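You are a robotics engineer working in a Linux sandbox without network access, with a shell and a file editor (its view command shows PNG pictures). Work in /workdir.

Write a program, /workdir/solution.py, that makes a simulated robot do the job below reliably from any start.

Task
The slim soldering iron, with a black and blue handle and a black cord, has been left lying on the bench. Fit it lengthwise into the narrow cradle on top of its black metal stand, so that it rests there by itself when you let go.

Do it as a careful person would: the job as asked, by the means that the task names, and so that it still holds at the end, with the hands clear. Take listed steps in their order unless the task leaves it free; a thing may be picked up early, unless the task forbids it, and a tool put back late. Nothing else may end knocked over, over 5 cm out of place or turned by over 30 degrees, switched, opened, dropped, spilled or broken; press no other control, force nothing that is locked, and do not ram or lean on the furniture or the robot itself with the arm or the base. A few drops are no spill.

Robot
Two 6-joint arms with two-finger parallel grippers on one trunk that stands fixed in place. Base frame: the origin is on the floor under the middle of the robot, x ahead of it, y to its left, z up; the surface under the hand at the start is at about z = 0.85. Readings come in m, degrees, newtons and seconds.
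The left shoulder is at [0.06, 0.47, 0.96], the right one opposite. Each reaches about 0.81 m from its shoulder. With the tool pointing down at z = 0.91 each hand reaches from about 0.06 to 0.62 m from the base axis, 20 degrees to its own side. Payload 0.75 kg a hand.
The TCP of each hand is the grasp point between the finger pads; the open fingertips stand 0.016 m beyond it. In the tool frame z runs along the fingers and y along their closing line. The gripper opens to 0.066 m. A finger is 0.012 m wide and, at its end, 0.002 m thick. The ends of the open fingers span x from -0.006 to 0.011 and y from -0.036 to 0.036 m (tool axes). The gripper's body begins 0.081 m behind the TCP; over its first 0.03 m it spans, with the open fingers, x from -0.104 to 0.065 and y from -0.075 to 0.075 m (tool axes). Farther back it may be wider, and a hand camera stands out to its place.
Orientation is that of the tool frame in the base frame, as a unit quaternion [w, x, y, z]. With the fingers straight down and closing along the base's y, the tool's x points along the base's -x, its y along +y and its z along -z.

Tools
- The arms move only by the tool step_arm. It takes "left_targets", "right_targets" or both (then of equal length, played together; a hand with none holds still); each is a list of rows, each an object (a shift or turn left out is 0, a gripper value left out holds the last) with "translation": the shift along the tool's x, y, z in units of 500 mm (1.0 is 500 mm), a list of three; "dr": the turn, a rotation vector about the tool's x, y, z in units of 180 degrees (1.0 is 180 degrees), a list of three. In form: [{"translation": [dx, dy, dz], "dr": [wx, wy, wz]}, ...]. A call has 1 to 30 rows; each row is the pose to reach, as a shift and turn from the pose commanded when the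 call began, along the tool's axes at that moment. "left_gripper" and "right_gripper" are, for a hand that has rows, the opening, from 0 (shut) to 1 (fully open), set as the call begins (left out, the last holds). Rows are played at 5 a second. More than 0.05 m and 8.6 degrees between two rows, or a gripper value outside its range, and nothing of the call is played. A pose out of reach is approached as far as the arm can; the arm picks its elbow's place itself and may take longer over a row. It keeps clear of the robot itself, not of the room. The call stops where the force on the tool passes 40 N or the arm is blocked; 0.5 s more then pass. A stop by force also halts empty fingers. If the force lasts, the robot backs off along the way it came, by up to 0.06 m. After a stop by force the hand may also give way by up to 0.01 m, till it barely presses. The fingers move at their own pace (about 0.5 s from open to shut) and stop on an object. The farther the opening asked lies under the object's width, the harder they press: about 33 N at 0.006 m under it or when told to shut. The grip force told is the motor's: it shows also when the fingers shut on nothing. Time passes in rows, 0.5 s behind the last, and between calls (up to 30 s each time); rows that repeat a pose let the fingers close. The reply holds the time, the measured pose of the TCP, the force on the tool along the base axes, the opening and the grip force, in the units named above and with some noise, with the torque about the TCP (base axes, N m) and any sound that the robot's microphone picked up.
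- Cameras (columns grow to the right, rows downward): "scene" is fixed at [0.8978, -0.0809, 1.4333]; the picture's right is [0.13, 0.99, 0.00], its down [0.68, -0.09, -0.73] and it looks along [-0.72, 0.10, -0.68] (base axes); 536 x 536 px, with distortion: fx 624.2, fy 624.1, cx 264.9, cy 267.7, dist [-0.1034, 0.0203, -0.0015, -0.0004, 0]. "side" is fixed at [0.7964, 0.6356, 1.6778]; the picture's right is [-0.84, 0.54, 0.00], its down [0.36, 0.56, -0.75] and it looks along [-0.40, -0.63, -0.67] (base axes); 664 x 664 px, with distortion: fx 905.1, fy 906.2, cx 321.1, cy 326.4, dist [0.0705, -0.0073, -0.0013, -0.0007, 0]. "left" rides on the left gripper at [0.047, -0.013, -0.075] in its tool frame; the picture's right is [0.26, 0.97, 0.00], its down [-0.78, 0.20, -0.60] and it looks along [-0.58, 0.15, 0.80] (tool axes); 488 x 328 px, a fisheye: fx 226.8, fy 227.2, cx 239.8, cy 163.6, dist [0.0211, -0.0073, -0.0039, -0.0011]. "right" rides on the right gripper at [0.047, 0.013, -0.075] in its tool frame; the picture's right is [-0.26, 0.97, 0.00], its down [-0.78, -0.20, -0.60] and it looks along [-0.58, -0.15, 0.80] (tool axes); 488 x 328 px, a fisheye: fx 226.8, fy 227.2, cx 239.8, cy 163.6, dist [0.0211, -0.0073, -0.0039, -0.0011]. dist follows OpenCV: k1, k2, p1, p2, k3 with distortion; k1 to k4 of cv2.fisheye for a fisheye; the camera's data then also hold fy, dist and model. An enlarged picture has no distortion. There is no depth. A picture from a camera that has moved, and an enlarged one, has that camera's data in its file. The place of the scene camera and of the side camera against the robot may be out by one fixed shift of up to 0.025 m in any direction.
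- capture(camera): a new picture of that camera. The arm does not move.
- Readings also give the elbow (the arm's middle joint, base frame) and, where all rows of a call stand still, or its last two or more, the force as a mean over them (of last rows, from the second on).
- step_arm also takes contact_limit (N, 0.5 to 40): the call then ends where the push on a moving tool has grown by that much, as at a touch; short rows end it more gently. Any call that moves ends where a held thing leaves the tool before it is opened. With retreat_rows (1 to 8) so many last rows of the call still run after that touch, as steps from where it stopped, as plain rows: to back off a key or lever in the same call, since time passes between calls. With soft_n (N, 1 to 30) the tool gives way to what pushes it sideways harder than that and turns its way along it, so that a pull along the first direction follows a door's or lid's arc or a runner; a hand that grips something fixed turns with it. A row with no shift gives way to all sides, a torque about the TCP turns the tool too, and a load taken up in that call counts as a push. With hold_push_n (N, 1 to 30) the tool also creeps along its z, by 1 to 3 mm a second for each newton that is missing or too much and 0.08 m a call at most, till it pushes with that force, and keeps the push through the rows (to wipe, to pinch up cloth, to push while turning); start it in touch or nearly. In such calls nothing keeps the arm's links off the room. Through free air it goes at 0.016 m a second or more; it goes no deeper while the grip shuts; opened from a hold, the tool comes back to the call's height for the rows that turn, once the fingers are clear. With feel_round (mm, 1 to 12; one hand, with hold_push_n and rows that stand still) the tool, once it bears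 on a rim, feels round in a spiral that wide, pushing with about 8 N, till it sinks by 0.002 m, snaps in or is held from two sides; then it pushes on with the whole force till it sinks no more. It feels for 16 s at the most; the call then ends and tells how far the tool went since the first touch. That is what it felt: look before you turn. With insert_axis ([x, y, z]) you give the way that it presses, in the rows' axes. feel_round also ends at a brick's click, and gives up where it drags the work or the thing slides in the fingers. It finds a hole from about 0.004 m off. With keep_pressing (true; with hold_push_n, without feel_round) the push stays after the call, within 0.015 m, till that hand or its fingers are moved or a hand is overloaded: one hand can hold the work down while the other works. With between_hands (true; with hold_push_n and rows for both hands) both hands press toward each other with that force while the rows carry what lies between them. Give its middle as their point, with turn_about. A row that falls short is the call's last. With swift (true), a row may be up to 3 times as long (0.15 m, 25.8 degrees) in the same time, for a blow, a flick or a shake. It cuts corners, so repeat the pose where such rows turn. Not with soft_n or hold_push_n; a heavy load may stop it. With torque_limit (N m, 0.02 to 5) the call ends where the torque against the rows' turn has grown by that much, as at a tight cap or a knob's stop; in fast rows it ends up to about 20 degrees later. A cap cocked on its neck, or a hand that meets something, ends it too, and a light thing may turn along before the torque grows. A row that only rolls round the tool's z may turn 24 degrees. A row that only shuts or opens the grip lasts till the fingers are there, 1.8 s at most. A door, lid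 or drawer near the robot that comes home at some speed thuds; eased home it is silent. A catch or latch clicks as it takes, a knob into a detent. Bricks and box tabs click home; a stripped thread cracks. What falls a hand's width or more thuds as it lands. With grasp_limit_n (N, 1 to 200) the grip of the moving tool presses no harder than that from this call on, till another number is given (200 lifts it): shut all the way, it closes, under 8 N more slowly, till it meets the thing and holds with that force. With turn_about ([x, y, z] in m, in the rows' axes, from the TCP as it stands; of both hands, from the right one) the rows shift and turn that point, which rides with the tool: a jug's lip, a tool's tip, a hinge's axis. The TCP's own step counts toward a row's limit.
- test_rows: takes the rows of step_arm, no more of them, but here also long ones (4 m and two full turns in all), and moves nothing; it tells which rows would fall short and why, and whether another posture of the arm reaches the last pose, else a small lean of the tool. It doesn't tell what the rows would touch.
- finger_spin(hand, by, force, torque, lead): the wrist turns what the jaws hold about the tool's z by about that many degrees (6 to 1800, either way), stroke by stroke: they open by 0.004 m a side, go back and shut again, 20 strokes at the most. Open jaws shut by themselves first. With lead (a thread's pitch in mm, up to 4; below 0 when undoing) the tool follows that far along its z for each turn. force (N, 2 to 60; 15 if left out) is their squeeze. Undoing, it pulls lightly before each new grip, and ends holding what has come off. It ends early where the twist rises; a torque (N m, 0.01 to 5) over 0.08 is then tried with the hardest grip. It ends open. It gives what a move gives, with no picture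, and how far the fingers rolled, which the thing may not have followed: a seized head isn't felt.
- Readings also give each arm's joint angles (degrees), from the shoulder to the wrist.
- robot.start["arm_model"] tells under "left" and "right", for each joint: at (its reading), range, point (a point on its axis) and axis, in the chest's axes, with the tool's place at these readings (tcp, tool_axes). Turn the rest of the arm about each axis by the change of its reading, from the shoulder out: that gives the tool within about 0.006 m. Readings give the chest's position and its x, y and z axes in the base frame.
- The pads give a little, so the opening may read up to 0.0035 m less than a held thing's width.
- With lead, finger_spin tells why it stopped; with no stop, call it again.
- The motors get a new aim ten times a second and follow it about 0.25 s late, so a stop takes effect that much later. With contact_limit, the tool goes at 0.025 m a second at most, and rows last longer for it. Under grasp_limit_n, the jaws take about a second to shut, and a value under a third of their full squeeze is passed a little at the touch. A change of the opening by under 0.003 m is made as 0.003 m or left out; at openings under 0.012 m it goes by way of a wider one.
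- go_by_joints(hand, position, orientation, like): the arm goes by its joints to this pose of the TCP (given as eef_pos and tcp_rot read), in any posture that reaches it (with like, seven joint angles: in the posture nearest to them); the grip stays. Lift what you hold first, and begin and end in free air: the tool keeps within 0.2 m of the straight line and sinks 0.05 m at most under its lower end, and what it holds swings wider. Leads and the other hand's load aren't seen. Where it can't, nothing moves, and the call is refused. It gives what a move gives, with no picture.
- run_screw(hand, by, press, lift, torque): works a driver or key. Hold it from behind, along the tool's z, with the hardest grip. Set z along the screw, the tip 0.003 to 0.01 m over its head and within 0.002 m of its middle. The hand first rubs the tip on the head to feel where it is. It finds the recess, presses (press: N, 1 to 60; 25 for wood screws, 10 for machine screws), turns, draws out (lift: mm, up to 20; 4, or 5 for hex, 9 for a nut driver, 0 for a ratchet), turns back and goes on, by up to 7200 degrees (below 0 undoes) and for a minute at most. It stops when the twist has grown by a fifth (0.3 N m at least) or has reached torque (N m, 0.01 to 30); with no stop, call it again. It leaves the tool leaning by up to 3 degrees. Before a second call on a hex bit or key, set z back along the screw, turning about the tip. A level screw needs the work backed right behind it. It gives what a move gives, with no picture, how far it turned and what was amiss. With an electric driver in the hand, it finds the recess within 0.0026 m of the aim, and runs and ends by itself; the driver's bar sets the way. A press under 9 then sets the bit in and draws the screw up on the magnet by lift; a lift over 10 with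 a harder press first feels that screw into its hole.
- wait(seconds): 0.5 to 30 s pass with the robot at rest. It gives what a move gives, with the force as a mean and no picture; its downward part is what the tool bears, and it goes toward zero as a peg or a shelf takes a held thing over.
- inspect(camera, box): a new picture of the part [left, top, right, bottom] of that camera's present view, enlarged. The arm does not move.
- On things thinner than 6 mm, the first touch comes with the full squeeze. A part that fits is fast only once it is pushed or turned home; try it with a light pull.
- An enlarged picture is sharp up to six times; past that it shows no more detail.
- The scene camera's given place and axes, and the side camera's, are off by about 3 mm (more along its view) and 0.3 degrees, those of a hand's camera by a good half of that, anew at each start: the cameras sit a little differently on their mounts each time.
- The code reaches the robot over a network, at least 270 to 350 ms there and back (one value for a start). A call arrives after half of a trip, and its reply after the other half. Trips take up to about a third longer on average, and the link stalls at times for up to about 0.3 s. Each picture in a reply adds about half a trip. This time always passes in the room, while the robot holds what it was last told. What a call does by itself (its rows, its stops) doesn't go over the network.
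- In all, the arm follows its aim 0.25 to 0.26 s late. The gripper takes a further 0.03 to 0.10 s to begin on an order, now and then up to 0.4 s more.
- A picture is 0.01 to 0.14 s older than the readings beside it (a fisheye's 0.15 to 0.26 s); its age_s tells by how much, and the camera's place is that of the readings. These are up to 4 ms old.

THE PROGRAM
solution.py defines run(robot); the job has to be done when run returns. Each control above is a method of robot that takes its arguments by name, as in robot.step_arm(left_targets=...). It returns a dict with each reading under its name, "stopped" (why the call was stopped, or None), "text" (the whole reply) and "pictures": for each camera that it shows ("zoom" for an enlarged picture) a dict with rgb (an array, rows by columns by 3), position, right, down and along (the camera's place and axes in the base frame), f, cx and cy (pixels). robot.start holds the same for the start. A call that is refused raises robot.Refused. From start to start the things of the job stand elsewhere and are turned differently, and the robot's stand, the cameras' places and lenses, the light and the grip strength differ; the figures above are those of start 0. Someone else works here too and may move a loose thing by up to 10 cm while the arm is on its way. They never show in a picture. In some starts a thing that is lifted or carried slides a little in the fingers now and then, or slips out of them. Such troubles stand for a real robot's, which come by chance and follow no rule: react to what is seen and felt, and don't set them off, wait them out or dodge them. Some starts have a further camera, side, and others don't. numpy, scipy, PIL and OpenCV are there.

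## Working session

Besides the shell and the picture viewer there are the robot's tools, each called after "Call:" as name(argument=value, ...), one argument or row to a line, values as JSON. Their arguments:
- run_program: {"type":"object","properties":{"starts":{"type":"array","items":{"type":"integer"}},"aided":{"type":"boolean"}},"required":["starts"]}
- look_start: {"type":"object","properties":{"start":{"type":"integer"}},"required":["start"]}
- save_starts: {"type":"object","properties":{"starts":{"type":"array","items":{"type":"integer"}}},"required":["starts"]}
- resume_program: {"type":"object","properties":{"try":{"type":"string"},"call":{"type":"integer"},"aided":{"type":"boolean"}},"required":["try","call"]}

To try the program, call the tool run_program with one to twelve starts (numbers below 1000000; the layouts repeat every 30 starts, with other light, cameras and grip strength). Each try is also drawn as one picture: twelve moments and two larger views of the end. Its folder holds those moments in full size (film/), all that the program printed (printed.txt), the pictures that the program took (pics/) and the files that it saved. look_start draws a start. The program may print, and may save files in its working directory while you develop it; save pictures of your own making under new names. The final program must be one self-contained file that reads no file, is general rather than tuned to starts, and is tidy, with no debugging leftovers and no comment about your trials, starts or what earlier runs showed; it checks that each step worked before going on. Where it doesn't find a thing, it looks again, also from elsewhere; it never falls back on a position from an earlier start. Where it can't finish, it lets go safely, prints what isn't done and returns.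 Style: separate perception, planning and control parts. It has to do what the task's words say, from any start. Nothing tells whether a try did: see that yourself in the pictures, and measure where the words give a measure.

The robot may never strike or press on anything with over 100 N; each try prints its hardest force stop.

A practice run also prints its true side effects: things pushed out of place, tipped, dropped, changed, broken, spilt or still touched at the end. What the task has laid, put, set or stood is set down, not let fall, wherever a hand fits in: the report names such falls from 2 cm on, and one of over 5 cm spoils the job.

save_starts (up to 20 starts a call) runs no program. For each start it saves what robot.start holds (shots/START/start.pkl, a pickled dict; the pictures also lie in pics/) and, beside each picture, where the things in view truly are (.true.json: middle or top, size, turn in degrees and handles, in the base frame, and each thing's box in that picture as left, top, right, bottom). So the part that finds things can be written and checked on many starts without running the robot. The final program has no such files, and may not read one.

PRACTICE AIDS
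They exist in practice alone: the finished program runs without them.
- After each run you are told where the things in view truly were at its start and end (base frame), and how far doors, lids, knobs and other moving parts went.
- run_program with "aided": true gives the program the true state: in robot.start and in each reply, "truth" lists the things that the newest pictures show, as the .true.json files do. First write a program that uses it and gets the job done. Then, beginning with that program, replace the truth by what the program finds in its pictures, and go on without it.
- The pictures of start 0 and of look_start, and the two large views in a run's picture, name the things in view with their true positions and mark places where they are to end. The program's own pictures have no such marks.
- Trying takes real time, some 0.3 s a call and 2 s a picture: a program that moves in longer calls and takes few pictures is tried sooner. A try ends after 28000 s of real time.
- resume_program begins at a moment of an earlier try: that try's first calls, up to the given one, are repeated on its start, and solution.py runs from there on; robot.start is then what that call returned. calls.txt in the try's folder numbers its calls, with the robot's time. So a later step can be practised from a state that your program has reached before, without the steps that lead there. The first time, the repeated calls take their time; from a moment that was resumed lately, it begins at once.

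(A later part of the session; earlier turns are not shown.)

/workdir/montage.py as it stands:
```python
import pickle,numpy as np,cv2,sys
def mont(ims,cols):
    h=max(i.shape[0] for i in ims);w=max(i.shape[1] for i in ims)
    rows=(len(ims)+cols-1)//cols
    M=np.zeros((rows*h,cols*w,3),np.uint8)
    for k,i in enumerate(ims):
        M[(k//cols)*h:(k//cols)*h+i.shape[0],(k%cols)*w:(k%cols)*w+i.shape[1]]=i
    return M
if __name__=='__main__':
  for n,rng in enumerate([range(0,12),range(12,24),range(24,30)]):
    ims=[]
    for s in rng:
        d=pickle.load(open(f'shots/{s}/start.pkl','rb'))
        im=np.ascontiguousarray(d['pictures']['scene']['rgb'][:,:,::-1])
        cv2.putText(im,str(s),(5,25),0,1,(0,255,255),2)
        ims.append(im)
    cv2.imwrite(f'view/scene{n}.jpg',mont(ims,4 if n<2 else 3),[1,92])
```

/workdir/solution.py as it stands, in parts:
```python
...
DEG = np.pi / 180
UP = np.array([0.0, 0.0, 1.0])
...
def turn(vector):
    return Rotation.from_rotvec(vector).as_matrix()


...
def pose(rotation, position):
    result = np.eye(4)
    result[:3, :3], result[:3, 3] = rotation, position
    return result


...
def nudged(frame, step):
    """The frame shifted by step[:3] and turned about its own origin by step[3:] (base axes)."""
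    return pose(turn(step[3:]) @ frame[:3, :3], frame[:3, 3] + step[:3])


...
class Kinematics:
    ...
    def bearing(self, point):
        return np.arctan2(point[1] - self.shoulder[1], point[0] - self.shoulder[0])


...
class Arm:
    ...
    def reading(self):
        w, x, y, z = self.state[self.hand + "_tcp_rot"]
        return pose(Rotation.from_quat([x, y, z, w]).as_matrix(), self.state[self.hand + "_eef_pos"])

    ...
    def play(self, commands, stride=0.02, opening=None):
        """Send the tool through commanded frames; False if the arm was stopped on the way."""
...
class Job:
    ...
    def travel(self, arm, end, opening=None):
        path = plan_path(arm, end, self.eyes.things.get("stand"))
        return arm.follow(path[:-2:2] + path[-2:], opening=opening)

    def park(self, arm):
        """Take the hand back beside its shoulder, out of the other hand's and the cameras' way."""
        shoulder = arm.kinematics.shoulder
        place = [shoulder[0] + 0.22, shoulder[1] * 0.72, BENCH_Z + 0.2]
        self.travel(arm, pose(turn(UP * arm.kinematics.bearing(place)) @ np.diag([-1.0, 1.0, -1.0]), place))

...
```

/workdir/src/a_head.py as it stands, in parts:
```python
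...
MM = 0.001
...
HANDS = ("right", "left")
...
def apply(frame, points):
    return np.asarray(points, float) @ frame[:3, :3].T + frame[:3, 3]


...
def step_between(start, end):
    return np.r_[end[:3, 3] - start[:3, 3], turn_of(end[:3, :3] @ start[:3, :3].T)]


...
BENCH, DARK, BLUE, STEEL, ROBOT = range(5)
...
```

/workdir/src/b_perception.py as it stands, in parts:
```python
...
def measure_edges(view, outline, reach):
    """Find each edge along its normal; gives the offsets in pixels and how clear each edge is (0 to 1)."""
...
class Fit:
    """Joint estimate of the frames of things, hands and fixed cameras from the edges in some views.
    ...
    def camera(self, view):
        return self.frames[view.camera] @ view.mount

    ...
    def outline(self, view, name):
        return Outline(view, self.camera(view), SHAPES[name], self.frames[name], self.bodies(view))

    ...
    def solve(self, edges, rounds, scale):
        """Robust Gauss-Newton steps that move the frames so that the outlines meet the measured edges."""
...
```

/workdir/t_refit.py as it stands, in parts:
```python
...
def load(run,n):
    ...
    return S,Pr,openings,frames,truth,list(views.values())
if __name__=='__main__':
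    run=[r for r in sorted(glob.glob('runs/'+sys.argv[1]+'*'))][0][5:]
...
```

View /workdir/view/refit.png

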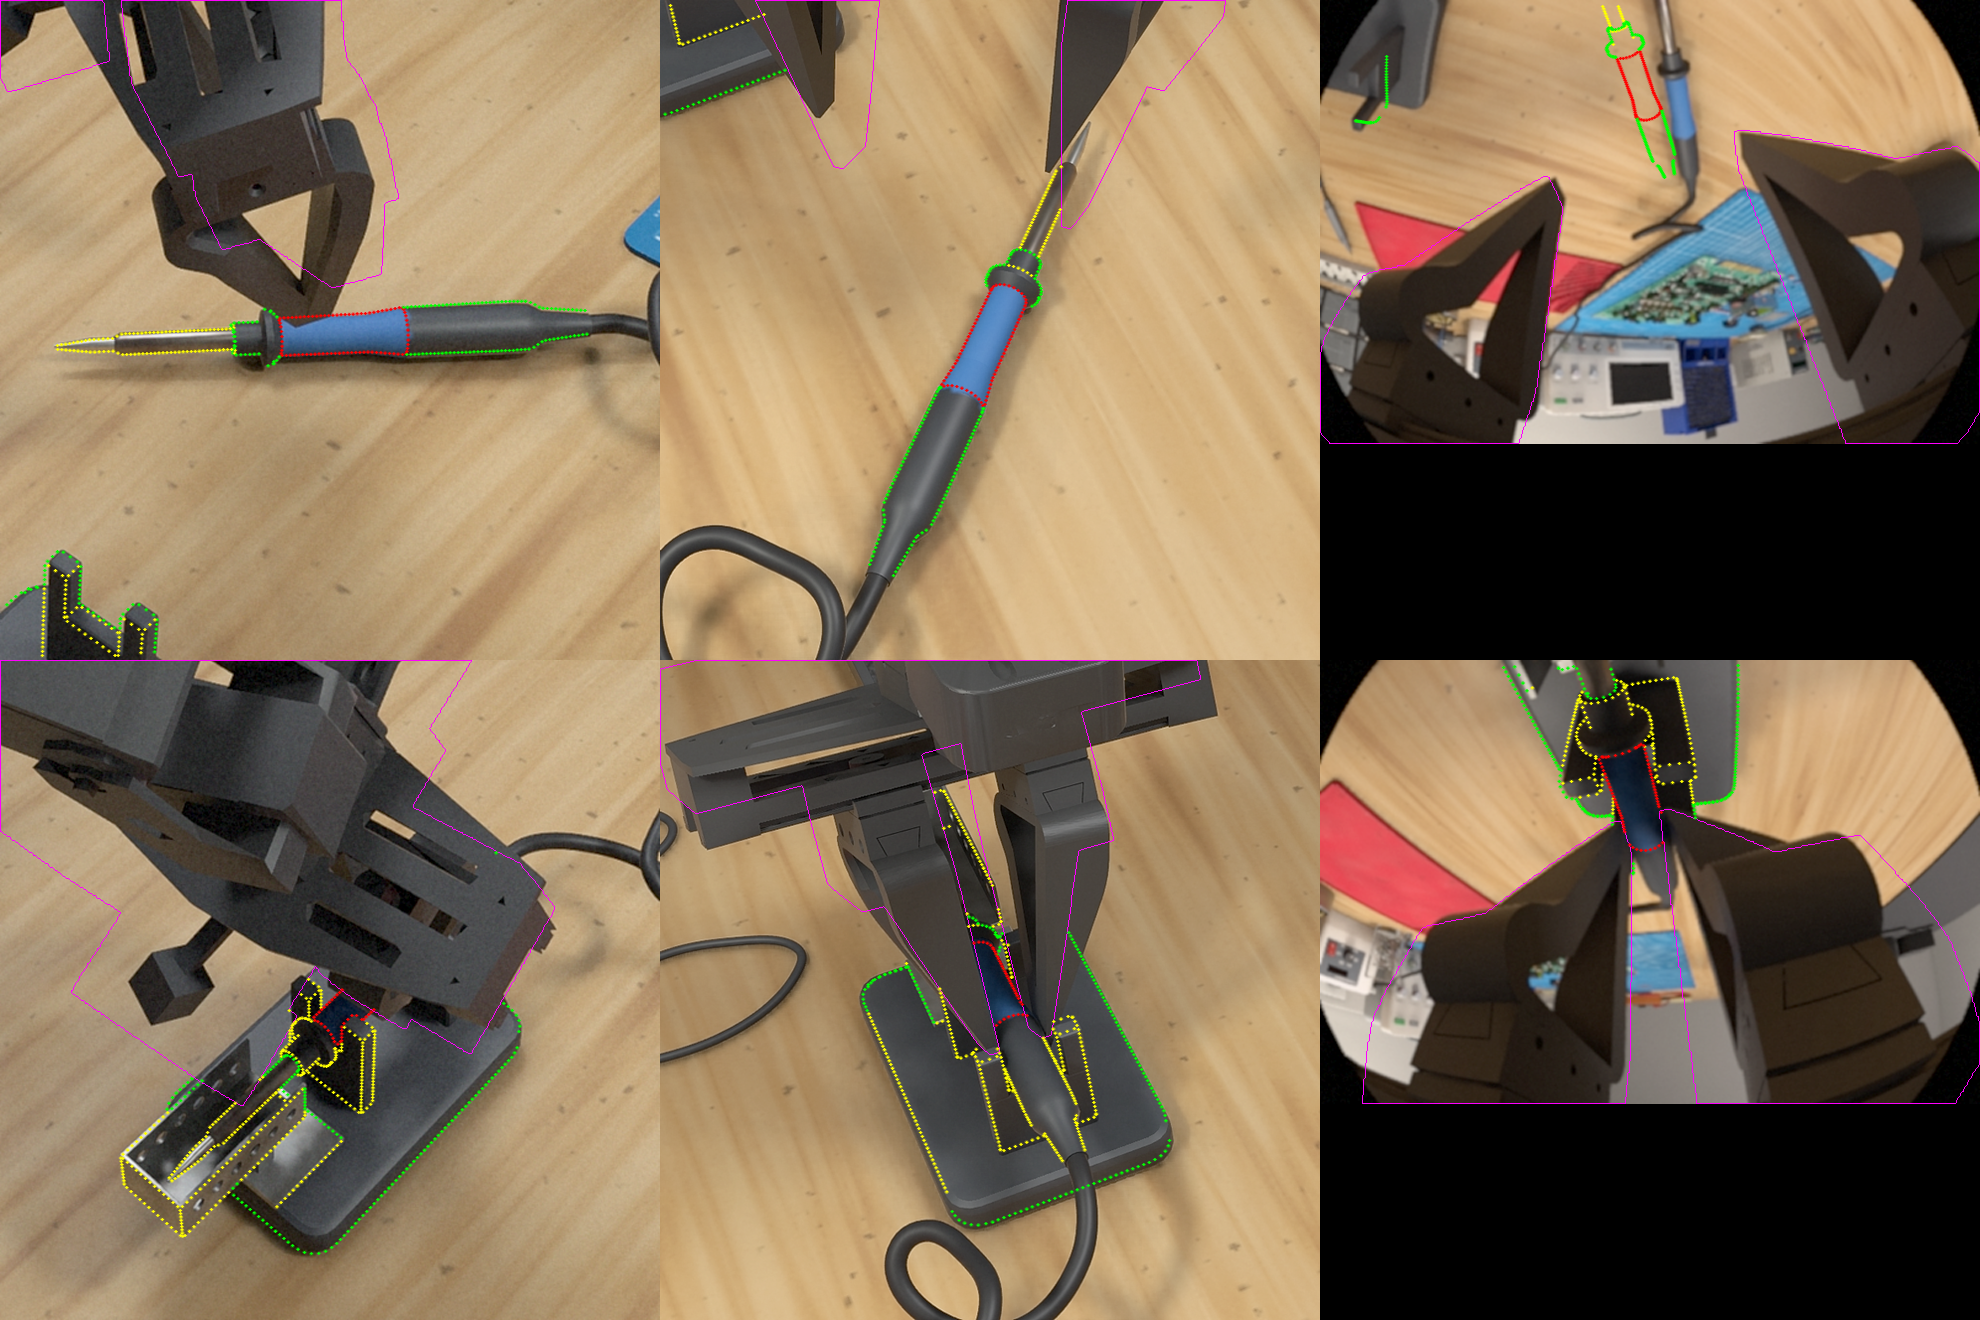

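```bash
cd /workdir; python3 - <<'E'
from lib import *
d=pickle.load(open('shots/0/start.pkl','rb'))
print(d['arm_model']['right']); print(d.keys())
E
cat src/[a-d]_*.py > solution.py; cat >> solution.py <<'E'

import pickle
def run(robot):
    rng=np.random.default_rng(1)
    job=Job(robot); out=[]
    def rec(a,tag): out.append((a.hand,tag,a.command.copy(),a.reading.copy(),list(a.state[a.hand+'_joint angles']),list(a.state[a.hand+'_ft_force']),list(a.state[a.hand+'_wrist_torque'])))
    for a in job.arms.values(): rec(a,'start'); job.park(a); rec(a,'park')
    for h,sg in (('right',-1),('left',1)):
        a=job.arms[h]
        for k,(p,lean) in enumerate((((0.48,0.10*sg),10),((0.50,-0.02*sg),25),((0.38,0.2*sg),0))):
            b=a.kinematics.bearing(p)
            R=turn(UP*b)@turn([0,-lean*DEG,0])@turn(UP*0.6*k)@np.diag([-1.,1,-1])
            base=pose(R,[*p,0.96]); job.travel(a,base); rec(a,f'go{k}')
            for i in range(22):
                t=nudged(base,np.r_[rng.uniform(-1,1,3)*[.008,.008,.025],rng.uniform(-1,1,3)*1.5*DEG])
                if i%6==5: a.play([a.command]*3); rec(a,f'still{k}')
                a.play([t],0.008 if i%2 else 0.004); rec(a,f'n{k}')
        job.park(a)
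    pickle.dump((robot.start['arm_model'],robot.start['chest position'],out),open('fric.pkl','wb'))
E
```

```text
{'at': [59.73, 8.97, 0.0, 73.12, -0.05, 98.51, 59.57], 'range': [[-175.0, 175.0], [-104.0, 70.0], [0.0, 0.0], [2.0, 178.0], [-175.0, 175.0], [-105.0, 126.0], [-175.0, 175.0]], 'point': [[0.06, -0.47, -0.0481], [0.06, -0.47, 0.0], [0.06, -0.47, 0.0], [0.1132, -0.3788, 0.287], [0.2131, -0.2077, 0.3146], [0.263, -0.1222, 0.3283], [0.2625, -0.1232, 0.2236]], 'axis': [[0.0, 0.0, 1.0], [-0.8637, 0.504, 0.0], [0.0, 0.0, 0.0], [-0.8637, 0.504, 0.0], [0.4992, 0.8555, 0.1376], [-0.8636, 0.5041, -0.0009], [-0.0045, -0.0096, -0.9999]], 'slides': [False, False, False, False, False, False, False], 'tcp': [0.2622, -0.1241, 0.1286], 'tool_axes': [[-1.0, -0.0019, 0.0037], [-0.002, 1.0, -0.0096], [-0.0037, -0.0096, -0.9999]]}
dict_keys(['stopped', 'text', 'time_s', 'left_eef_pos', 'left_tcp_rot', 'left_ft_force', 'left_wrist_torque', 'left_gripper_width', 'left_grasp_force', 'left_joint angles', 'left_elbow', 'right_eef_pos', 'right_tcp_rot', 'right_ft_force', 'right_wrist_torque', 'right_gripper_width', 'right_grasp_force', 'right_joint angles', 'right_elbow', 'chest position', 'chest axes', 'pictures', 'arm_model'])
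```

Call:
run_program(
  starts=[7,0],
  aided=true,
)

```text
start 7: the program ran to its end; ended at 289 s after 160 calls; force stops 0; side effects: none; picture: runs/007_start7/film.png
truly, at the start (base frame, m): soldering iron middle [0.449, 0.029, 0.859], turned -135.0 degrees; iron cradle top [0.48, -0.136, 0.886], turned -90.0 degrees; scrap tin middle [0.35, 0.3, 0.87], turned -90.0 degrees; iron stand middle [0.48, -0.167, 0.876], turned -90.0 degrees; new carbon filter middle [0.39, -0.438, 0.856], turned 0.0 degrees; reset button middle [0.615, 0.183, 0.867], slid to -0.0 (shut 0.0, open 0.002); probe cable middle [0.639, -0.278, 0.852]
truly, at the end (base frame, m): soldering iron middle [0.449, 0.029, 0.859], turned -135.0 degrees; iron cradle top [0.48, -0.136, 0.886], turned -90.0 degrees; scrap tin middle [0.35, 0.3, 0.87], turned -90.0 degrees; new carbon filter middle [0.39, -0.438, 0.856], turned 0.0 degrees; iron stand middle [0.48, -0.167, 0.876], turned -90.0 degrees; pliers middle [0.631, -0.473, 0.858], turned 0.0 degrees; probe cable middle [0.639, -0.278, 0.852]; reset button middle [0.615, 0.183, 0.867], slid to -0.0 (shut 0.0, open 0.002); cross screwdriver middle [0.64, -0.525, 0.865], turned 0.0 degrees
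truly, parts that move: reset button slides from 0 (shut) to 2 (open) mm: -0 at the start, -0 to -0 on the way, -0 at the end

start 0: the program ran to its end; ended at 281 s after 160 calls; force stops 0; side effects: none; picture: runs/007_start0/film.png
truly, at the start (base frame, m): soldering iron middle [0.511, 0.036, 0.859], turned -34.0 degrees; iron cradle top [0.48, -0.086, 0.886], turned -90.0 degrees; scrap tin middle [0.35, 0.35, 0.87], turned -90.0 degrees; iron stand middle [0.48, -0.117, 0.876], turned -90.0 degrees; reset button middle [0.615, 0.233, 0.867], slid to -0.0 (shut 0.0, open 0.002); new carbon filter middle [0.39, -0.388, 0.856], turned 0.0 degrees; iron cord middle [0.685, 0.162, 0.872]
truly, at the end (base frame, m): soldering iron middle [0.511, 0.036, 0.859], turned -34.0 degrees; iron cradle top [0.48, -0.086, 0.886], turned -90.0 degrees; scrap tin middle [0.35, 0.35, 0.87], turned -90.0 degrees; new carbon filter middle [0.39, -0.388, 0.856], turned 0.0 degrees; iron stand middle [0.48, -0.117, 0.876], turned -90.0 degrees; pliers middle [0.631, -0.423, 0.858], turned 0.0 degrees; reset button middle [0.615, 0.233, 0.867], slid to -0.0 (shut 0.0, open 0.002); cross screwdriver middle [0.64, -0.475, 0.865], turned 0.0 degrees; probe cable middle [0.639, -0.228, 0.852]; flux brush middle [0.648, -0.36, 0.86], turned 0.0 degrees
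truly, parts that move: reset button slides from 0 (shut) to 2 (open) mm: -0 at the start, -0 to -0 on the way, -0 at the end
```

```bash
cd /workdir; cat > t_fric.py <<'E'
from lib import *
import matplotlib; matplotlib.use('Agg'); import matplotlib.pyplot as plt
def jac(model,q):
    M=np.eye(4); cols=[]
    for at,qq,p,ax in zip(model['at'],q,model['point'],model['axis']):
        if not np.any(ax): continue
        cols.append((apply(M,p),M[:3,:3]@ax))
        R=turn(np.array(ax)*(qq-at)*DEG); M=M@pose(R,np.array(p)-R@p)
    tcp=apply(M,model['tcp'])
    return np.array([np.r_[np.cross(a,tcp-p),a] for p,a in cols]).T,tcp
if __name__=='__main__':
  fig,ax=plt.subplots(4,6,figsize=(20,12)); row=0
  for run in ('007_start7','007_start0'):
    models,chest,out=pickle.load(open(f'runs/{run}/fric.pkl','rb'))
    for hand in HANDS:
        prev=None
        for h,tag,cmd,rd,q,F,T in out:
            if h!=hand: continue
            J,tcp=jac(models[h],q)
            if prev is not None and tag[0] in 'ns':
                lag=np.linalg.solve(J,step_between(rd,cmd))/DEG
                dq=np.linalg.solve(J,step_between(prev,rd))/DEG
                for j in range(6): ax[row,j].plot(dq[j],lag[j],'.' if tag[0]=='n' else 'x',c='rgb'[int(tag[-1])])
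            prev=rd
        for j in range(6): ax[row,j].set_title(f'{run} {hand} j{j}'); ax[row,j].grid()
        row+=1
  plt.tight_layout(); plt.savefig('view/fric.png',dpi=80)
E
python3 t_fric.py
```

```text
Traceback (most recent call last):
  File "/workdir/t_fric.py", line 2, in <module>
    import matplotlib; matplotlib.use('Agg'); import matplotlib.pyplot as plt
    ^^^^^^^^^^^^^^^^^
ModuleNotFoundError: No module named 'matplotlib'
```

View /workdir/view/fric.png

```text
The path /workdir/view/fric.png does not exist. Please provide a valid path.
```

```bash
cd /workdir; cat > plot.py <<'E'
import numpy as np,cv2
def scatter(pts,title,xl=None,yl=None,w=320,h=250):
    im=np.full((h,w,3),255,np.uint8); X=np.array([p[0] for p in pts]);Y=np.array([p[1] for p in pts])
    xl=xl or np.abs(X).max()*1.05; yl=yl or np.abs(Y).max()*1.1
    cv2.line(im,(w//2,0),(w//2,h),(200,200,200));cv2.line(im,(0,h//2),(w,h//2),(200,200,200));cv2.rectangle(im,(0,0),(w-1,h-1),(0,0,0))
    for x,y,c in pts: cv2.circle(im,(int(w/2+x/xl*w/2),int(h/2-y/yl*h/2)),2,c,-1)
    cv2.putText(im,f'{title} x{xl:.1f} y{yl:.2f}',(4,14),0,.42,(0,0,0)); return im
E
cat > t_fric.py <<'E'
from lib import *
from plot import scatter
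def jac(model,q):
    M=np.eye(4); cols=[]
    for at,qq,p,ax in zip(model['at'],q,model['point'],model['axis']):
        if not np.any(ax): continue
        cols.append((apply(M,p),M[:3,:3]@ax))
        R=turn(np.array(ax)*(qq-at)*DEG); M=M@pose(R,np.array(p)-R@p)
    tcp=apply(M,model['tcp'])
    return np.array([np.r_[np.cross(a,tcp-p),a] for p,a in cols]).T,tcp
if __name__=='__main__':
  ims=[]
  for run in ('007_start7','007_start0'):
    models,chest,out=pickle.load(open(f'runs/{run}/fric.pkl','rb'))
    for hand in HANDS:
        prev=None; pts=[[] for j in range(6)]
        for h,tag,cmd,rd,q,F,T in out:
            if h!=hand: continue
            J,tcp=jac(models[h],q)
            if prev is not None and tag[0] in 'ns':
                lag=np.linalg.solve(J,step_between(rd,cmd))/DEG
                dq=np.linalg.solve(J,step_between(prev,rd))/DEG
                for j in range(6): pts[j].append((dq[j],lag[j],[(0,0,255),(0,160,0),(255,0,0)][int(tag[-1])] if tag[0]=='n' else (0,0,0)))
            prev=rd
        ims+=[scatter(pts[j],f'{run[4:]} {hand} j{j}') for j in range(6)]
  cv2.imwrite('view/fric.png',mont(ims,6))
E
python3 t_fric.py
```

```text
(no output)
```

View /workdir/view/fric.png

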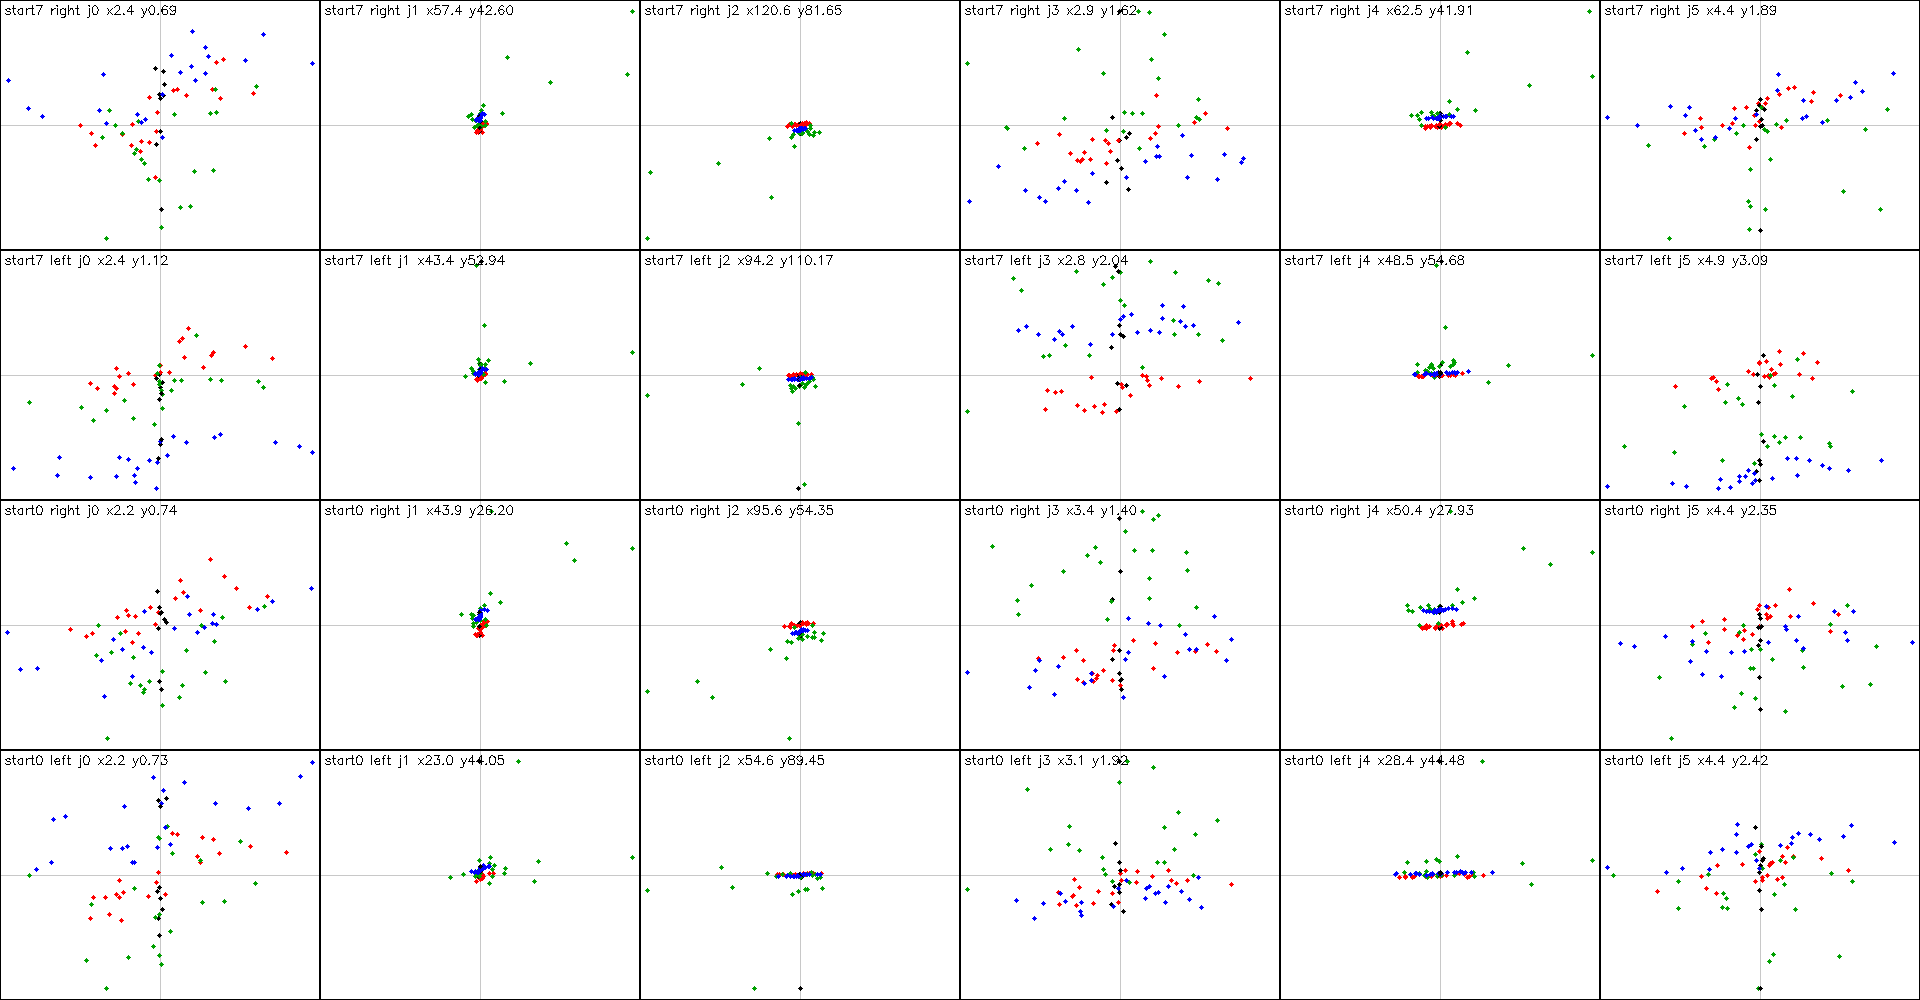

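```bash
cd /workdir; cat > t_fric2.py <<'E'
from t_fric import *
ims=[]
for run in ('007_start7','007_start0'):
    models,chest,out=pickle.load(open(f'runs/{run}/fric.pkl','rb'))
    for hand in HANDS:
        prev=None; pts=[[] for j in range(6)]; pt2=[[] for j in range(6)]; A=[]
        for h,tag,cmd,rd,q,F,T in out:
            if h!=hand: continue
            J,tcp=jac(models[h],q)
            if tag[0] in 'gp' or tag=='start': print(run,h,tag,step_between(rd,cmd)*[1e3,1e3,1e3,57,57,57],F,q,(tcp+chest-rd[:3,3])*1e3)
            if prev is not None and tag[0] in 'ns' and tag[-1]!='1':
                lag=np.linalg.solve(J,step_between(rd,cmd))/DEG
                dq=np.linalg.solve(J,step_between(prev,rd))/DEG
                tau=-J.T@np.r_[F,T]
                c=[(0,0,255),(0,160,0),(255,0,0)][int(tag[-1])] if tag[0]=='n' else (0,0,0)
                for j in range(6): pts[j].append((dq[j],lag[j],c)); pt2[j].append((dq[j],tau[j],c))
            prev=rd
        if run=='007_start7' or hand=='right': ims+=[scatter(pts[j],f'{run[4:]} {hand} lag j{j}',h=200) for j in range(6)]+[scatter(pt2[j],f'tau j{j}',h=200) for j in range(6)]
cv2.imwrite('view/fric.png',mont(ims,6))
E
python3 t_fric2.py
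```

```text
007_start7 right start [0. 0. 0. 0. 0. 0.] [-0.4, 0.8, 0.6] [50.2, 7.9, 0.0, 72.1, 0.0, 100.5, 50.1] [0.17 0.18 0.17]
007_start7 right park [-1.7   0.07  2.3   0.1  -0.8   0.03] [9.7, 8.0, 4.6] [30.4, -18.6, 0.0, 111.6, 0.3, 87.7, -0.6] [ 0.26 -0.15  0.24]
007_start7 right go0 [-0.4   0.3  -3.   -0.32  0.05  0.35] [-17.9, -15.7, -6.3] [41.3, 36.0, 0.0, 55.6, 0.2, 78.3, 0.2] [-0.29  0.1  -0.26]
007_start7 right go1 [-0.5   1.6  -0.6   0.09 -0.22  0.24] [-0.7, -1.5, 2.5] [48.0, 54.9, 0.0, 24.0, 0.0, 76.4, -34.3] [-0.22  0.38 -0.45]
007_start7 right go2 [ 3.2   0.6   3.5  -1.64  1.03  0.36] [13.8, 11.7, -1.8] [40.1, 12.2, 0.0, 94.2, 0.6, 71.8, -68.8] [ 0.16  0.02 -0.12]
007_start7 left start [-0.2  -0.2  -0.2  -0.11  0.11  0.  ] [-0.7, 4.2, -2.9] [59.9, 11.8, 0.0, 71.2, -0.1, 97.8, 59.8] [0.44 0.24 0.08]
007_start7 left park [-1.2   2.67  2.    0.18 -0.64 -0.04] [10.5, -7.2, 6.7] [30.8, -18.6, 0.0, 111.6, 0.5, 87.5, -0.1] [ 0.06  0.31 -0.14]
007_start7 left go0 [-0.5  -0.8  -1.7   0.28 -0.43 -0.59] [-19.0, 18.9, -5.6] [41.1, 36.3, 0.0, 55.3, 0.4, 78.6, 0.3] [ 0.45  0.37 -0.43]
007_start7 left go1 [-2.   -1.3  -2.5   0.12 -0.23 -0.02] [-16.3, 19.1, -5.1] [47.7, 56.0, 0.0, 21.5, 0.4, 77.6, 34.0] [ 0.81  0.4  -0.4 ]
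007_start7 left go2 [10.4  -4.3  10.9  -1.49 -0.62 -1.11] [11.7, -12.5, -0.7] [41.0, 13.3, 0.0, 94.0, -0.7, 74.2, 70.8] [ 0.26 -0.15  0.24]
007_start0 right start [0. 0. 0. 0. 0. 0.] [0.8, 0.8, 0.1] [59.7, 9.0, 0.0, 73.1, -0.1, 98.5, 59.6] [ 0.41 -0.06 -0.11]
007_start0 right park [-0.5  -0.9   0.2  -0.18 -0.64  0.03] [9.7, 7.6, 4.9] [30.6, -18.9, 0.0, 111.5, 0.5, 88.0, -0.3] [-0.3  -0.25 -0.02]
007_start0 right go0 [ 2.    0.1  -2.   -0.26 -0.42  0.31] [-15.2, -13.9, -3.2] [41.3, 35.8, 0.0, 56.0, 0.5, 78.3, 0.2] [-0.03 -0.3   0.33]
007_start0 right go1 [-2.9  -0.6  -5.5  -0.52 -0.14  0.49] [-11.1, -11.4, -1.6] [47.9, 57.9, 0.0, 17.1, 0.2, 79.7, -34.0] [-0.5   0.31  0.59]
007_start0 right go2 [ 2.5  -2.4   3.5  -1.76  1.26  0.67] [11.4, 11.2, -0.3] [40.4, 12.4, 0.0, 93.8, 0.6, 71.6, -68.1] [-0.41  0.33  0.44]
007_start0 left start [0.  0.1 0.1 0.  0.  0. ] [1.8, -2.4, 1.1] [51.7, 16.1, 0.0, 70.7, 0.0, 93.9, 51.7] [ 0.38  0.33 -0.21]
007_start0 left park [-2.    2.1   2.9   0.24 -0.42 -0.14] [10.2, -7.9, 3.2] [30.7, -18.7, 0.0, 111.8, 0.4, 87.2, -0.1] [-0.13  0.43  0.2 ]
007_start0 left go0 [ 1.9  -1.2  -3.5   0.22 -0.15 -0.07] [-17.8, 16.8, -5.6] [41.3, 35.6, 0.0, 56.1, 0.3, 78.3, 0.0] [0.14 0.04 0.24]
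007_start0 left go1 [-0.5  -0.2  -4.   -0.07  0.05  0.06] [-15.9, 18.0, -4.4] [48.0, 55.7, 0.0, 21.8, 0.1, 77.5, 34.2] [ 0.02  0.15 -0.11]
007_start0 left go2 [-1.4   0.3  -6.3   1.3   0.92  0.48] [13.5, -12.3, -1.2] [39.9, 12.6, 0.0, 91.6, 0.5, 74.2, 67.8] [-0.28 -0.26  0.26]
```

View /workdir/view/fric.png

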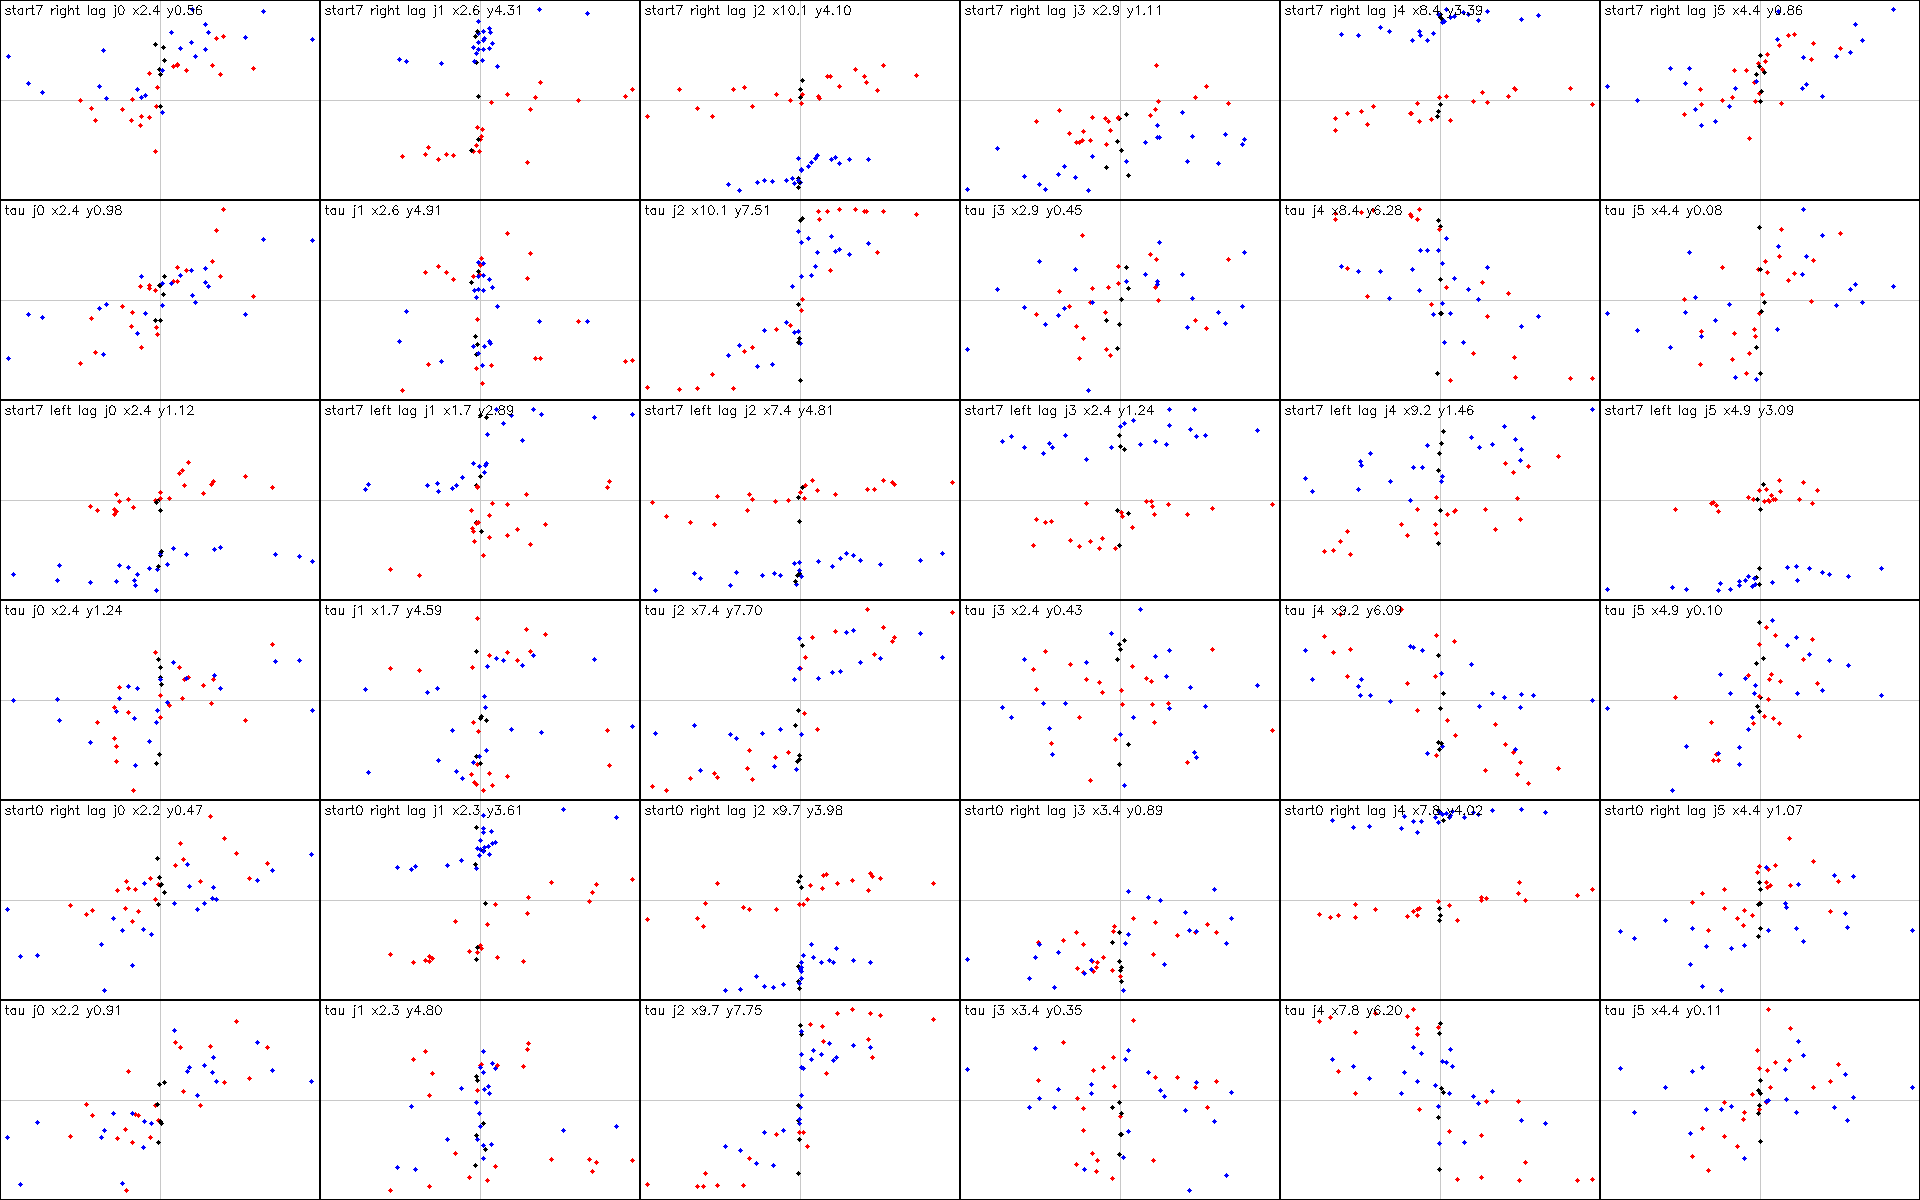

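```bash
cd /workdir; cat > t_fric3.py <<'E'
from t_fric import *
from scipy.optimize import least_squares
def seqs(run,hand,k):
    models,chest,out=pickle.load(open(f'runs/{run}/fric.pkl','rb'))
    o=[r for r in out if r[0]==hand and r[1][-1]==str(k)]
    S=[]
    for a,b in zip(o[:-1],o[1:]):
        J=jac(models[hand],(np.array(a[4])+b[4])/2)[0]
        S.append((J,np.linalg.solve(J,step_between(a[2],b[2]))/DEG,np.linalg.solve(J,step_between(a[3],b[3]))/DEG))
    return S
def sim(S,w,meas=True):
    s=np.zeros(6); R=[];C=[]
    for J,dc,dq in S:
        n=np.clip(s+dc,-w/2,w/2); pred=s+dc-n
        R.append(pred-dq); C.append(J@(pred-dq)*DEG*[1e3,1e3,1e3,57.3,57.3,57.3])
        s=np.clip(s+dc-dq,-w/2,w/2) if meas else n
        if meas: s=np.where(np.abs(dq)>.25,np.sign(dq)*w/2,s)
    return np.array(R[2:]),np.array(C[2:])
w0=np.array([.3,2,1,.35,.6,.45]); allS=[]
for run in ('007_start7','007_start0'):
  for hand in HANDS:
    for k in (0,2):
        S=seqs(run,hand,k); allS.append(S)
        r=least_squares(lambda w:sim(S,w,False)[0].ravel(),w0,loss='soft_l1',f_scale=.2)
        print(run,hand,k,'w',r.x,'res',sim(S,r.x,False)[1].std(0),'meas',sim(S,r.x,True)[1].std(0),'none',sim(S,w0*0,False)[1].std(0))
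r=least_squares(lambda w:np.concatenate([sim(S,w,False)[0].ravel() for S in allS]),w0,loss='soft_l1',f_scale=.2)
print(r.x,np.vstack([sim(S,r.x,False)[1] for S in allS]).std(0),np.vstack([sim(S,r.x,False)[0] for S in allS]).std(0))
for J,dc,dq in allS[0]: print(dc,dq,dc-dq)
E
python3 t_fric3.py
```

```text
007_start7 right 0 w [0.3  2.54 0.86 0.37 0.68 0.37] res [0.95 0.8  1.66 0.24 0.18 0.16] meas [1.02 0.76 3.55 0.37 0.3  0.16] none [ 1.83  1.8  12.48  1.01  0.98  0.19]
007_start7 right 2 w [0.33 2.13 0.96 0.49 0.62 0.46] res [0.56 0.91 1.14 0.2  0.23 0.16] meas [0.54 0.94 1.19 0.2  0.24 0.17] none [2.1  1.62 6.52 0.63 0.75 0.23]
007_start7 left 0 w [0.26 2.52 1.34 0.35 0.62 0.31] res [1.02 1.13 3.26 0.4  0.3  0.24] meas [0.95 1.11 4.94 0.51 0.46 0.25] none [2.02 1.68 8.66 0.74 0.61 0.36]
007_start7 left 2 w [0.29 2.07 0.85 0.18 0.57 0.44] res [0.6  1.03 1.54 0.15 0.18 0.16] meas [0.58 0.9  1.6  0.13 0.17 0.15] none [ 1.28  2.12 10.34  0.84  1.08  0.42]
007_start0 right 0 w [0.23 2.46 0.96 0.23 0.54 0.44] res [1.09 0.98 1.75 0.23 0.24 0.17] meas [1.22 1.12 3.05 0.33 0.31 0.16] none [ 1.84  1.73 11.58  0.87  0.87  0.25]
007_start0 right 2 w [0.3  1.89 1.08 0.45 0.53 0.56] res [0.51 0.57 0.91 0.2  0.15 0.22] meas [0.46 0.67 0.88 0.17 0.15 0.24] none [2.19 1.81 5.73 0.55 0.63 0.34]
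007_start0 left 0 w [0.32 2.73 1.   0.25 0.74 0.32] res [0.87 0.91 2.52 0.23 0.28 0.22] meas [0.79 0.88 2.7  0.2  0.26 0.23] none [1.81 1.57 8.78 0.6  0.68 0.38]
007_start0 left 2 w [0.31 2.13 1.16 0.27 0.63 0.63] res [0.81 0.82 1.65 0.24 0.28 0.21] meas [0.9  0.8  1.85 0.24 0.3  0.24] none [ 1.54  2.63 11.68  0.82  1.26  0.39]
[0.29 2.29 0.98 0.33 0.6  0.43] [0.81 0.94 2.09 0.25 0.25 0.2 ] [0.11 0.2  0.36 0.19 0.31 0.25]
[ 0.36  0.34  2.97  0.54 -4.63  0.53] [ 0.27  0.37  2.06  0.54 -3.88 -0.02] [ 0.09 -0.02  0.91 -0.   -0.75  0.55]
[-0.64  1.98 -7.71 -1.03  8.55 -0.95] [-0.31  1.97 -6.97 -1.09  7.78 -0.65] [-0.34  0.01 -0.74  0.06  0.77 -0.29]
[ 1.18 -2.52  7.05 -0.54 -6.76  1.68] [ 0.9   0.25  6.16 -0.49 -5.92  1.38] [ 0.28 -2.77  0.89 -0.05 -0.84  0.3 ]
[-0.74 -1.29 -2.11  0.67  4.52 -2.57] [-0.57 -1.37 -1.25  0.67  3.53 -2.14] [-0.17  0.08 -0.86 -0.    0.99 -0.43]
[-0.03  3.25 -3.66 -0.65 -0.31  0.01] [-0.05  0.74 -3.95 -0.25  0.49 -0.12] [ 0.02  2.51  0.29 -0.4  -0.81  0.13]
[ 0. -0.  0.  0. -0.  0.] [ 0.   -0.02  0.03 -0.04 -0.12  0.01] [-0.    0.02 -0.03  0.04  0.12 -0.01]
[-1.03 -3.23  4.92  2.18 -1.62 -0.95] [-0.96 -0.74  4.38  1.58 -1.71 -0.95] [-0.07 -2.49  0.53  0.6   0.08 -0.  ]
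[ 1.68  1.08 -0.48 -1.86  0.85  2.  ] [ 1.41 -0.09  0.26 -1.51  0.29  1.5 ] [ 0.27  1.17 -0.74 -0.35  0.56  0.5 ]
[-1.25 -0.25 -3.09  0.9   2.16 -1.  ] [-1.04 -0.09 -2.76  0.7   2.4  -0.75] [-0.21 -0.15 -0.33  0.2  -0.24 -0.24]
[ 1.23 -0.96  3.32 -0.16 -3.63  1.08] [ 0.85 -0.1   2.64 -0.01 -3.56  0.79] [ 0.38 -0.85  0.67 -0.16 -0.07  0.29]
[-1.53 -0.76 -0.43  1.61  2.61 -0.59] [-1.19 -0.88  0.14  1.38  2.23 -0.05] [-0.35  0.11 -0.57  0.23  0.38 -0.54]
[-0.01  0.36  1.35 -0.47 -1.54  0.54] [-0.16 -0.01  1.17 -0.25 -1.19  0.2 ] [ 0.15  0.37  0.18 -0.22 -0.35  0.34]
[ 0. -0.  0. -0. -0.  0.] [ 0.01 -0.02  0.   -0.    0.02  0.01] [-0.01  0.02 -0.    0.   -0.02 -0.01]
[ 1.17 -0.38 -0.68 -0.9  -0.99  0.63] [ 0.96 -0.08 -0.59 -0.66 -0.48  0.54] [ 0.21 -0.29 -0.08 -0.24 -0.51  0.09]
[-0.72  4.57 -6.3  -0.79  4.78 -2.02] [-0.29  2.22 -6.02 -0.73  3.76 -1.59] [-0.43  2.35 -0.28 -0.06  1.02 -0.43]
[ 0.55  1.04 -2.5   0.23  1.24  2.72] [ 0.26  1.52 -3.38 -0.02  1.67  2.22] [ 0.3  -0.48  0.88  0.25 -0.43  0.5 ]
[-0.73 -3.31  4.42 -0.81 -1.83 -1.07] [-0.42 -0.8   3.69 -0.64 -1.15 -0.3 ] [-0.31 -2.51  0.73 -0.17 -0.69 -0.77]
[ 0.51  0.15  3.84 -0.62 -3.92  0.28] [ 0.2  -0.34  4.6  -0.52 -4.32 -0.19] [ 0.3   0.49 -0.77 -0.1   0.41  0.47]
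[ 0.36 -1.06  2.07  2.38 -1.56  0.15] [ 0.4  -0.91  1.78  1.96 -1.49  0.11] [-0.04 -0.15  0.3   0.43 -0.07  0.04]
[ 0.  0. -0. -0.  0.  0.] [-0.   -0.14  0.16  0.11 -0.06 -0.02] [ 0.    0.14 -0.16 -0.11  0.06  0.02]
[-0.43  2.91 -9.31 -1.14  6.92  0.35] [-0.16  0.09 -8.07 -0.93  6.22  0.26] [-0.27  2.82 -1.25 -0.21  0.7   0.08]
[-0.33 -0.8   6.72 -0.83 -6.03 -2.01] [-0.42  0.36  5.67 -0.74 -5.2  -1.73] [ 0.1  -1.16  1.04 -0.09 -0.83 -0.28]
[-0.35 -1.16  0.88  1.52  0.52  0.47] [-0.06  0.    1.25  0.65 -0.04  0.62] [-0.29 -1.16 -0.37  0.87  0.56 -0.15]
[ 1.27  1.17 -5.38 -0.79  3.84  1.57] [ 0.8  -0.17 -4.92 -0.19  3.63  0.98] [ 0.47  1.35 -0.47 -0.61  0.21  0.59]
[-0.17 -3.18  9.86 -0.27 -6.89 -0.74] [-0.05 -1.06  8.44 -0.17 -5.95 -0.4 ] [-0.12 -2.12  1.42 -0.11 -0.94 -0.33]
```

```bash
cd /workdir; cat > t_sup.py <<'E'
from t_refit import *
run=[r for r in sorted(glob.glob('runs/'+sys.argv[1]+'*'))][0][5:]
ims=[]
for a in sys.argv[2:]:
    n,cam=a.split(':')
    S,Pr,op,fr,tr,views=load(run,int(n))
    Fit.ENOUGH=0.3
    f=Fit(S,Pr,op)
    for v in views:
        if v.camera[:2]!=cam: continue
        k=640/v.width
        im=cv2.resize(v.picture['rgb'][:,:,::-1],None,fx=k,fy=k,interpolation=cv2.INTER_CUBIC)
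        mp=cv2.resize((np.dstack([v.maps[BLUE],v.maps[DARK],v.maps[DARK]])*255).astype(np.uint8),None,fx=k,fy=k)
        for vv,name in f.pairs:
            if vv is not v: continue
            o=f.outline(v,name); off,cl=measure_edges(v,o,1.5*MM)
            for u,nn,d,c,de,kd in zip(o.pixels,o.normals,off,cl,o.density,o.kind):
                ok=abs(d)<max(.6*MM*de,1)
                col=(0,0,255) if c<=.3 else (0,255,0) if ok else (255,0,255)
                p=(u+.5)*k-.5; q=(u+nn*d+.5)*k-.5
                for I in (im,mp): cv2.line(I,tuple((p*16).astype(int)),tuple((q*16).astype(int)),col,2,cv2.LINE_AA,4)
        ims+=[im,mp]
ims=ims[0::2]+ims[1::2]
cv2.imwrite('view/sup.png',mont(ims,len(ims)//2))
E
python3 t_sup.py 006 15:sc 14:si 15:ri
```

```text
(no output)
```

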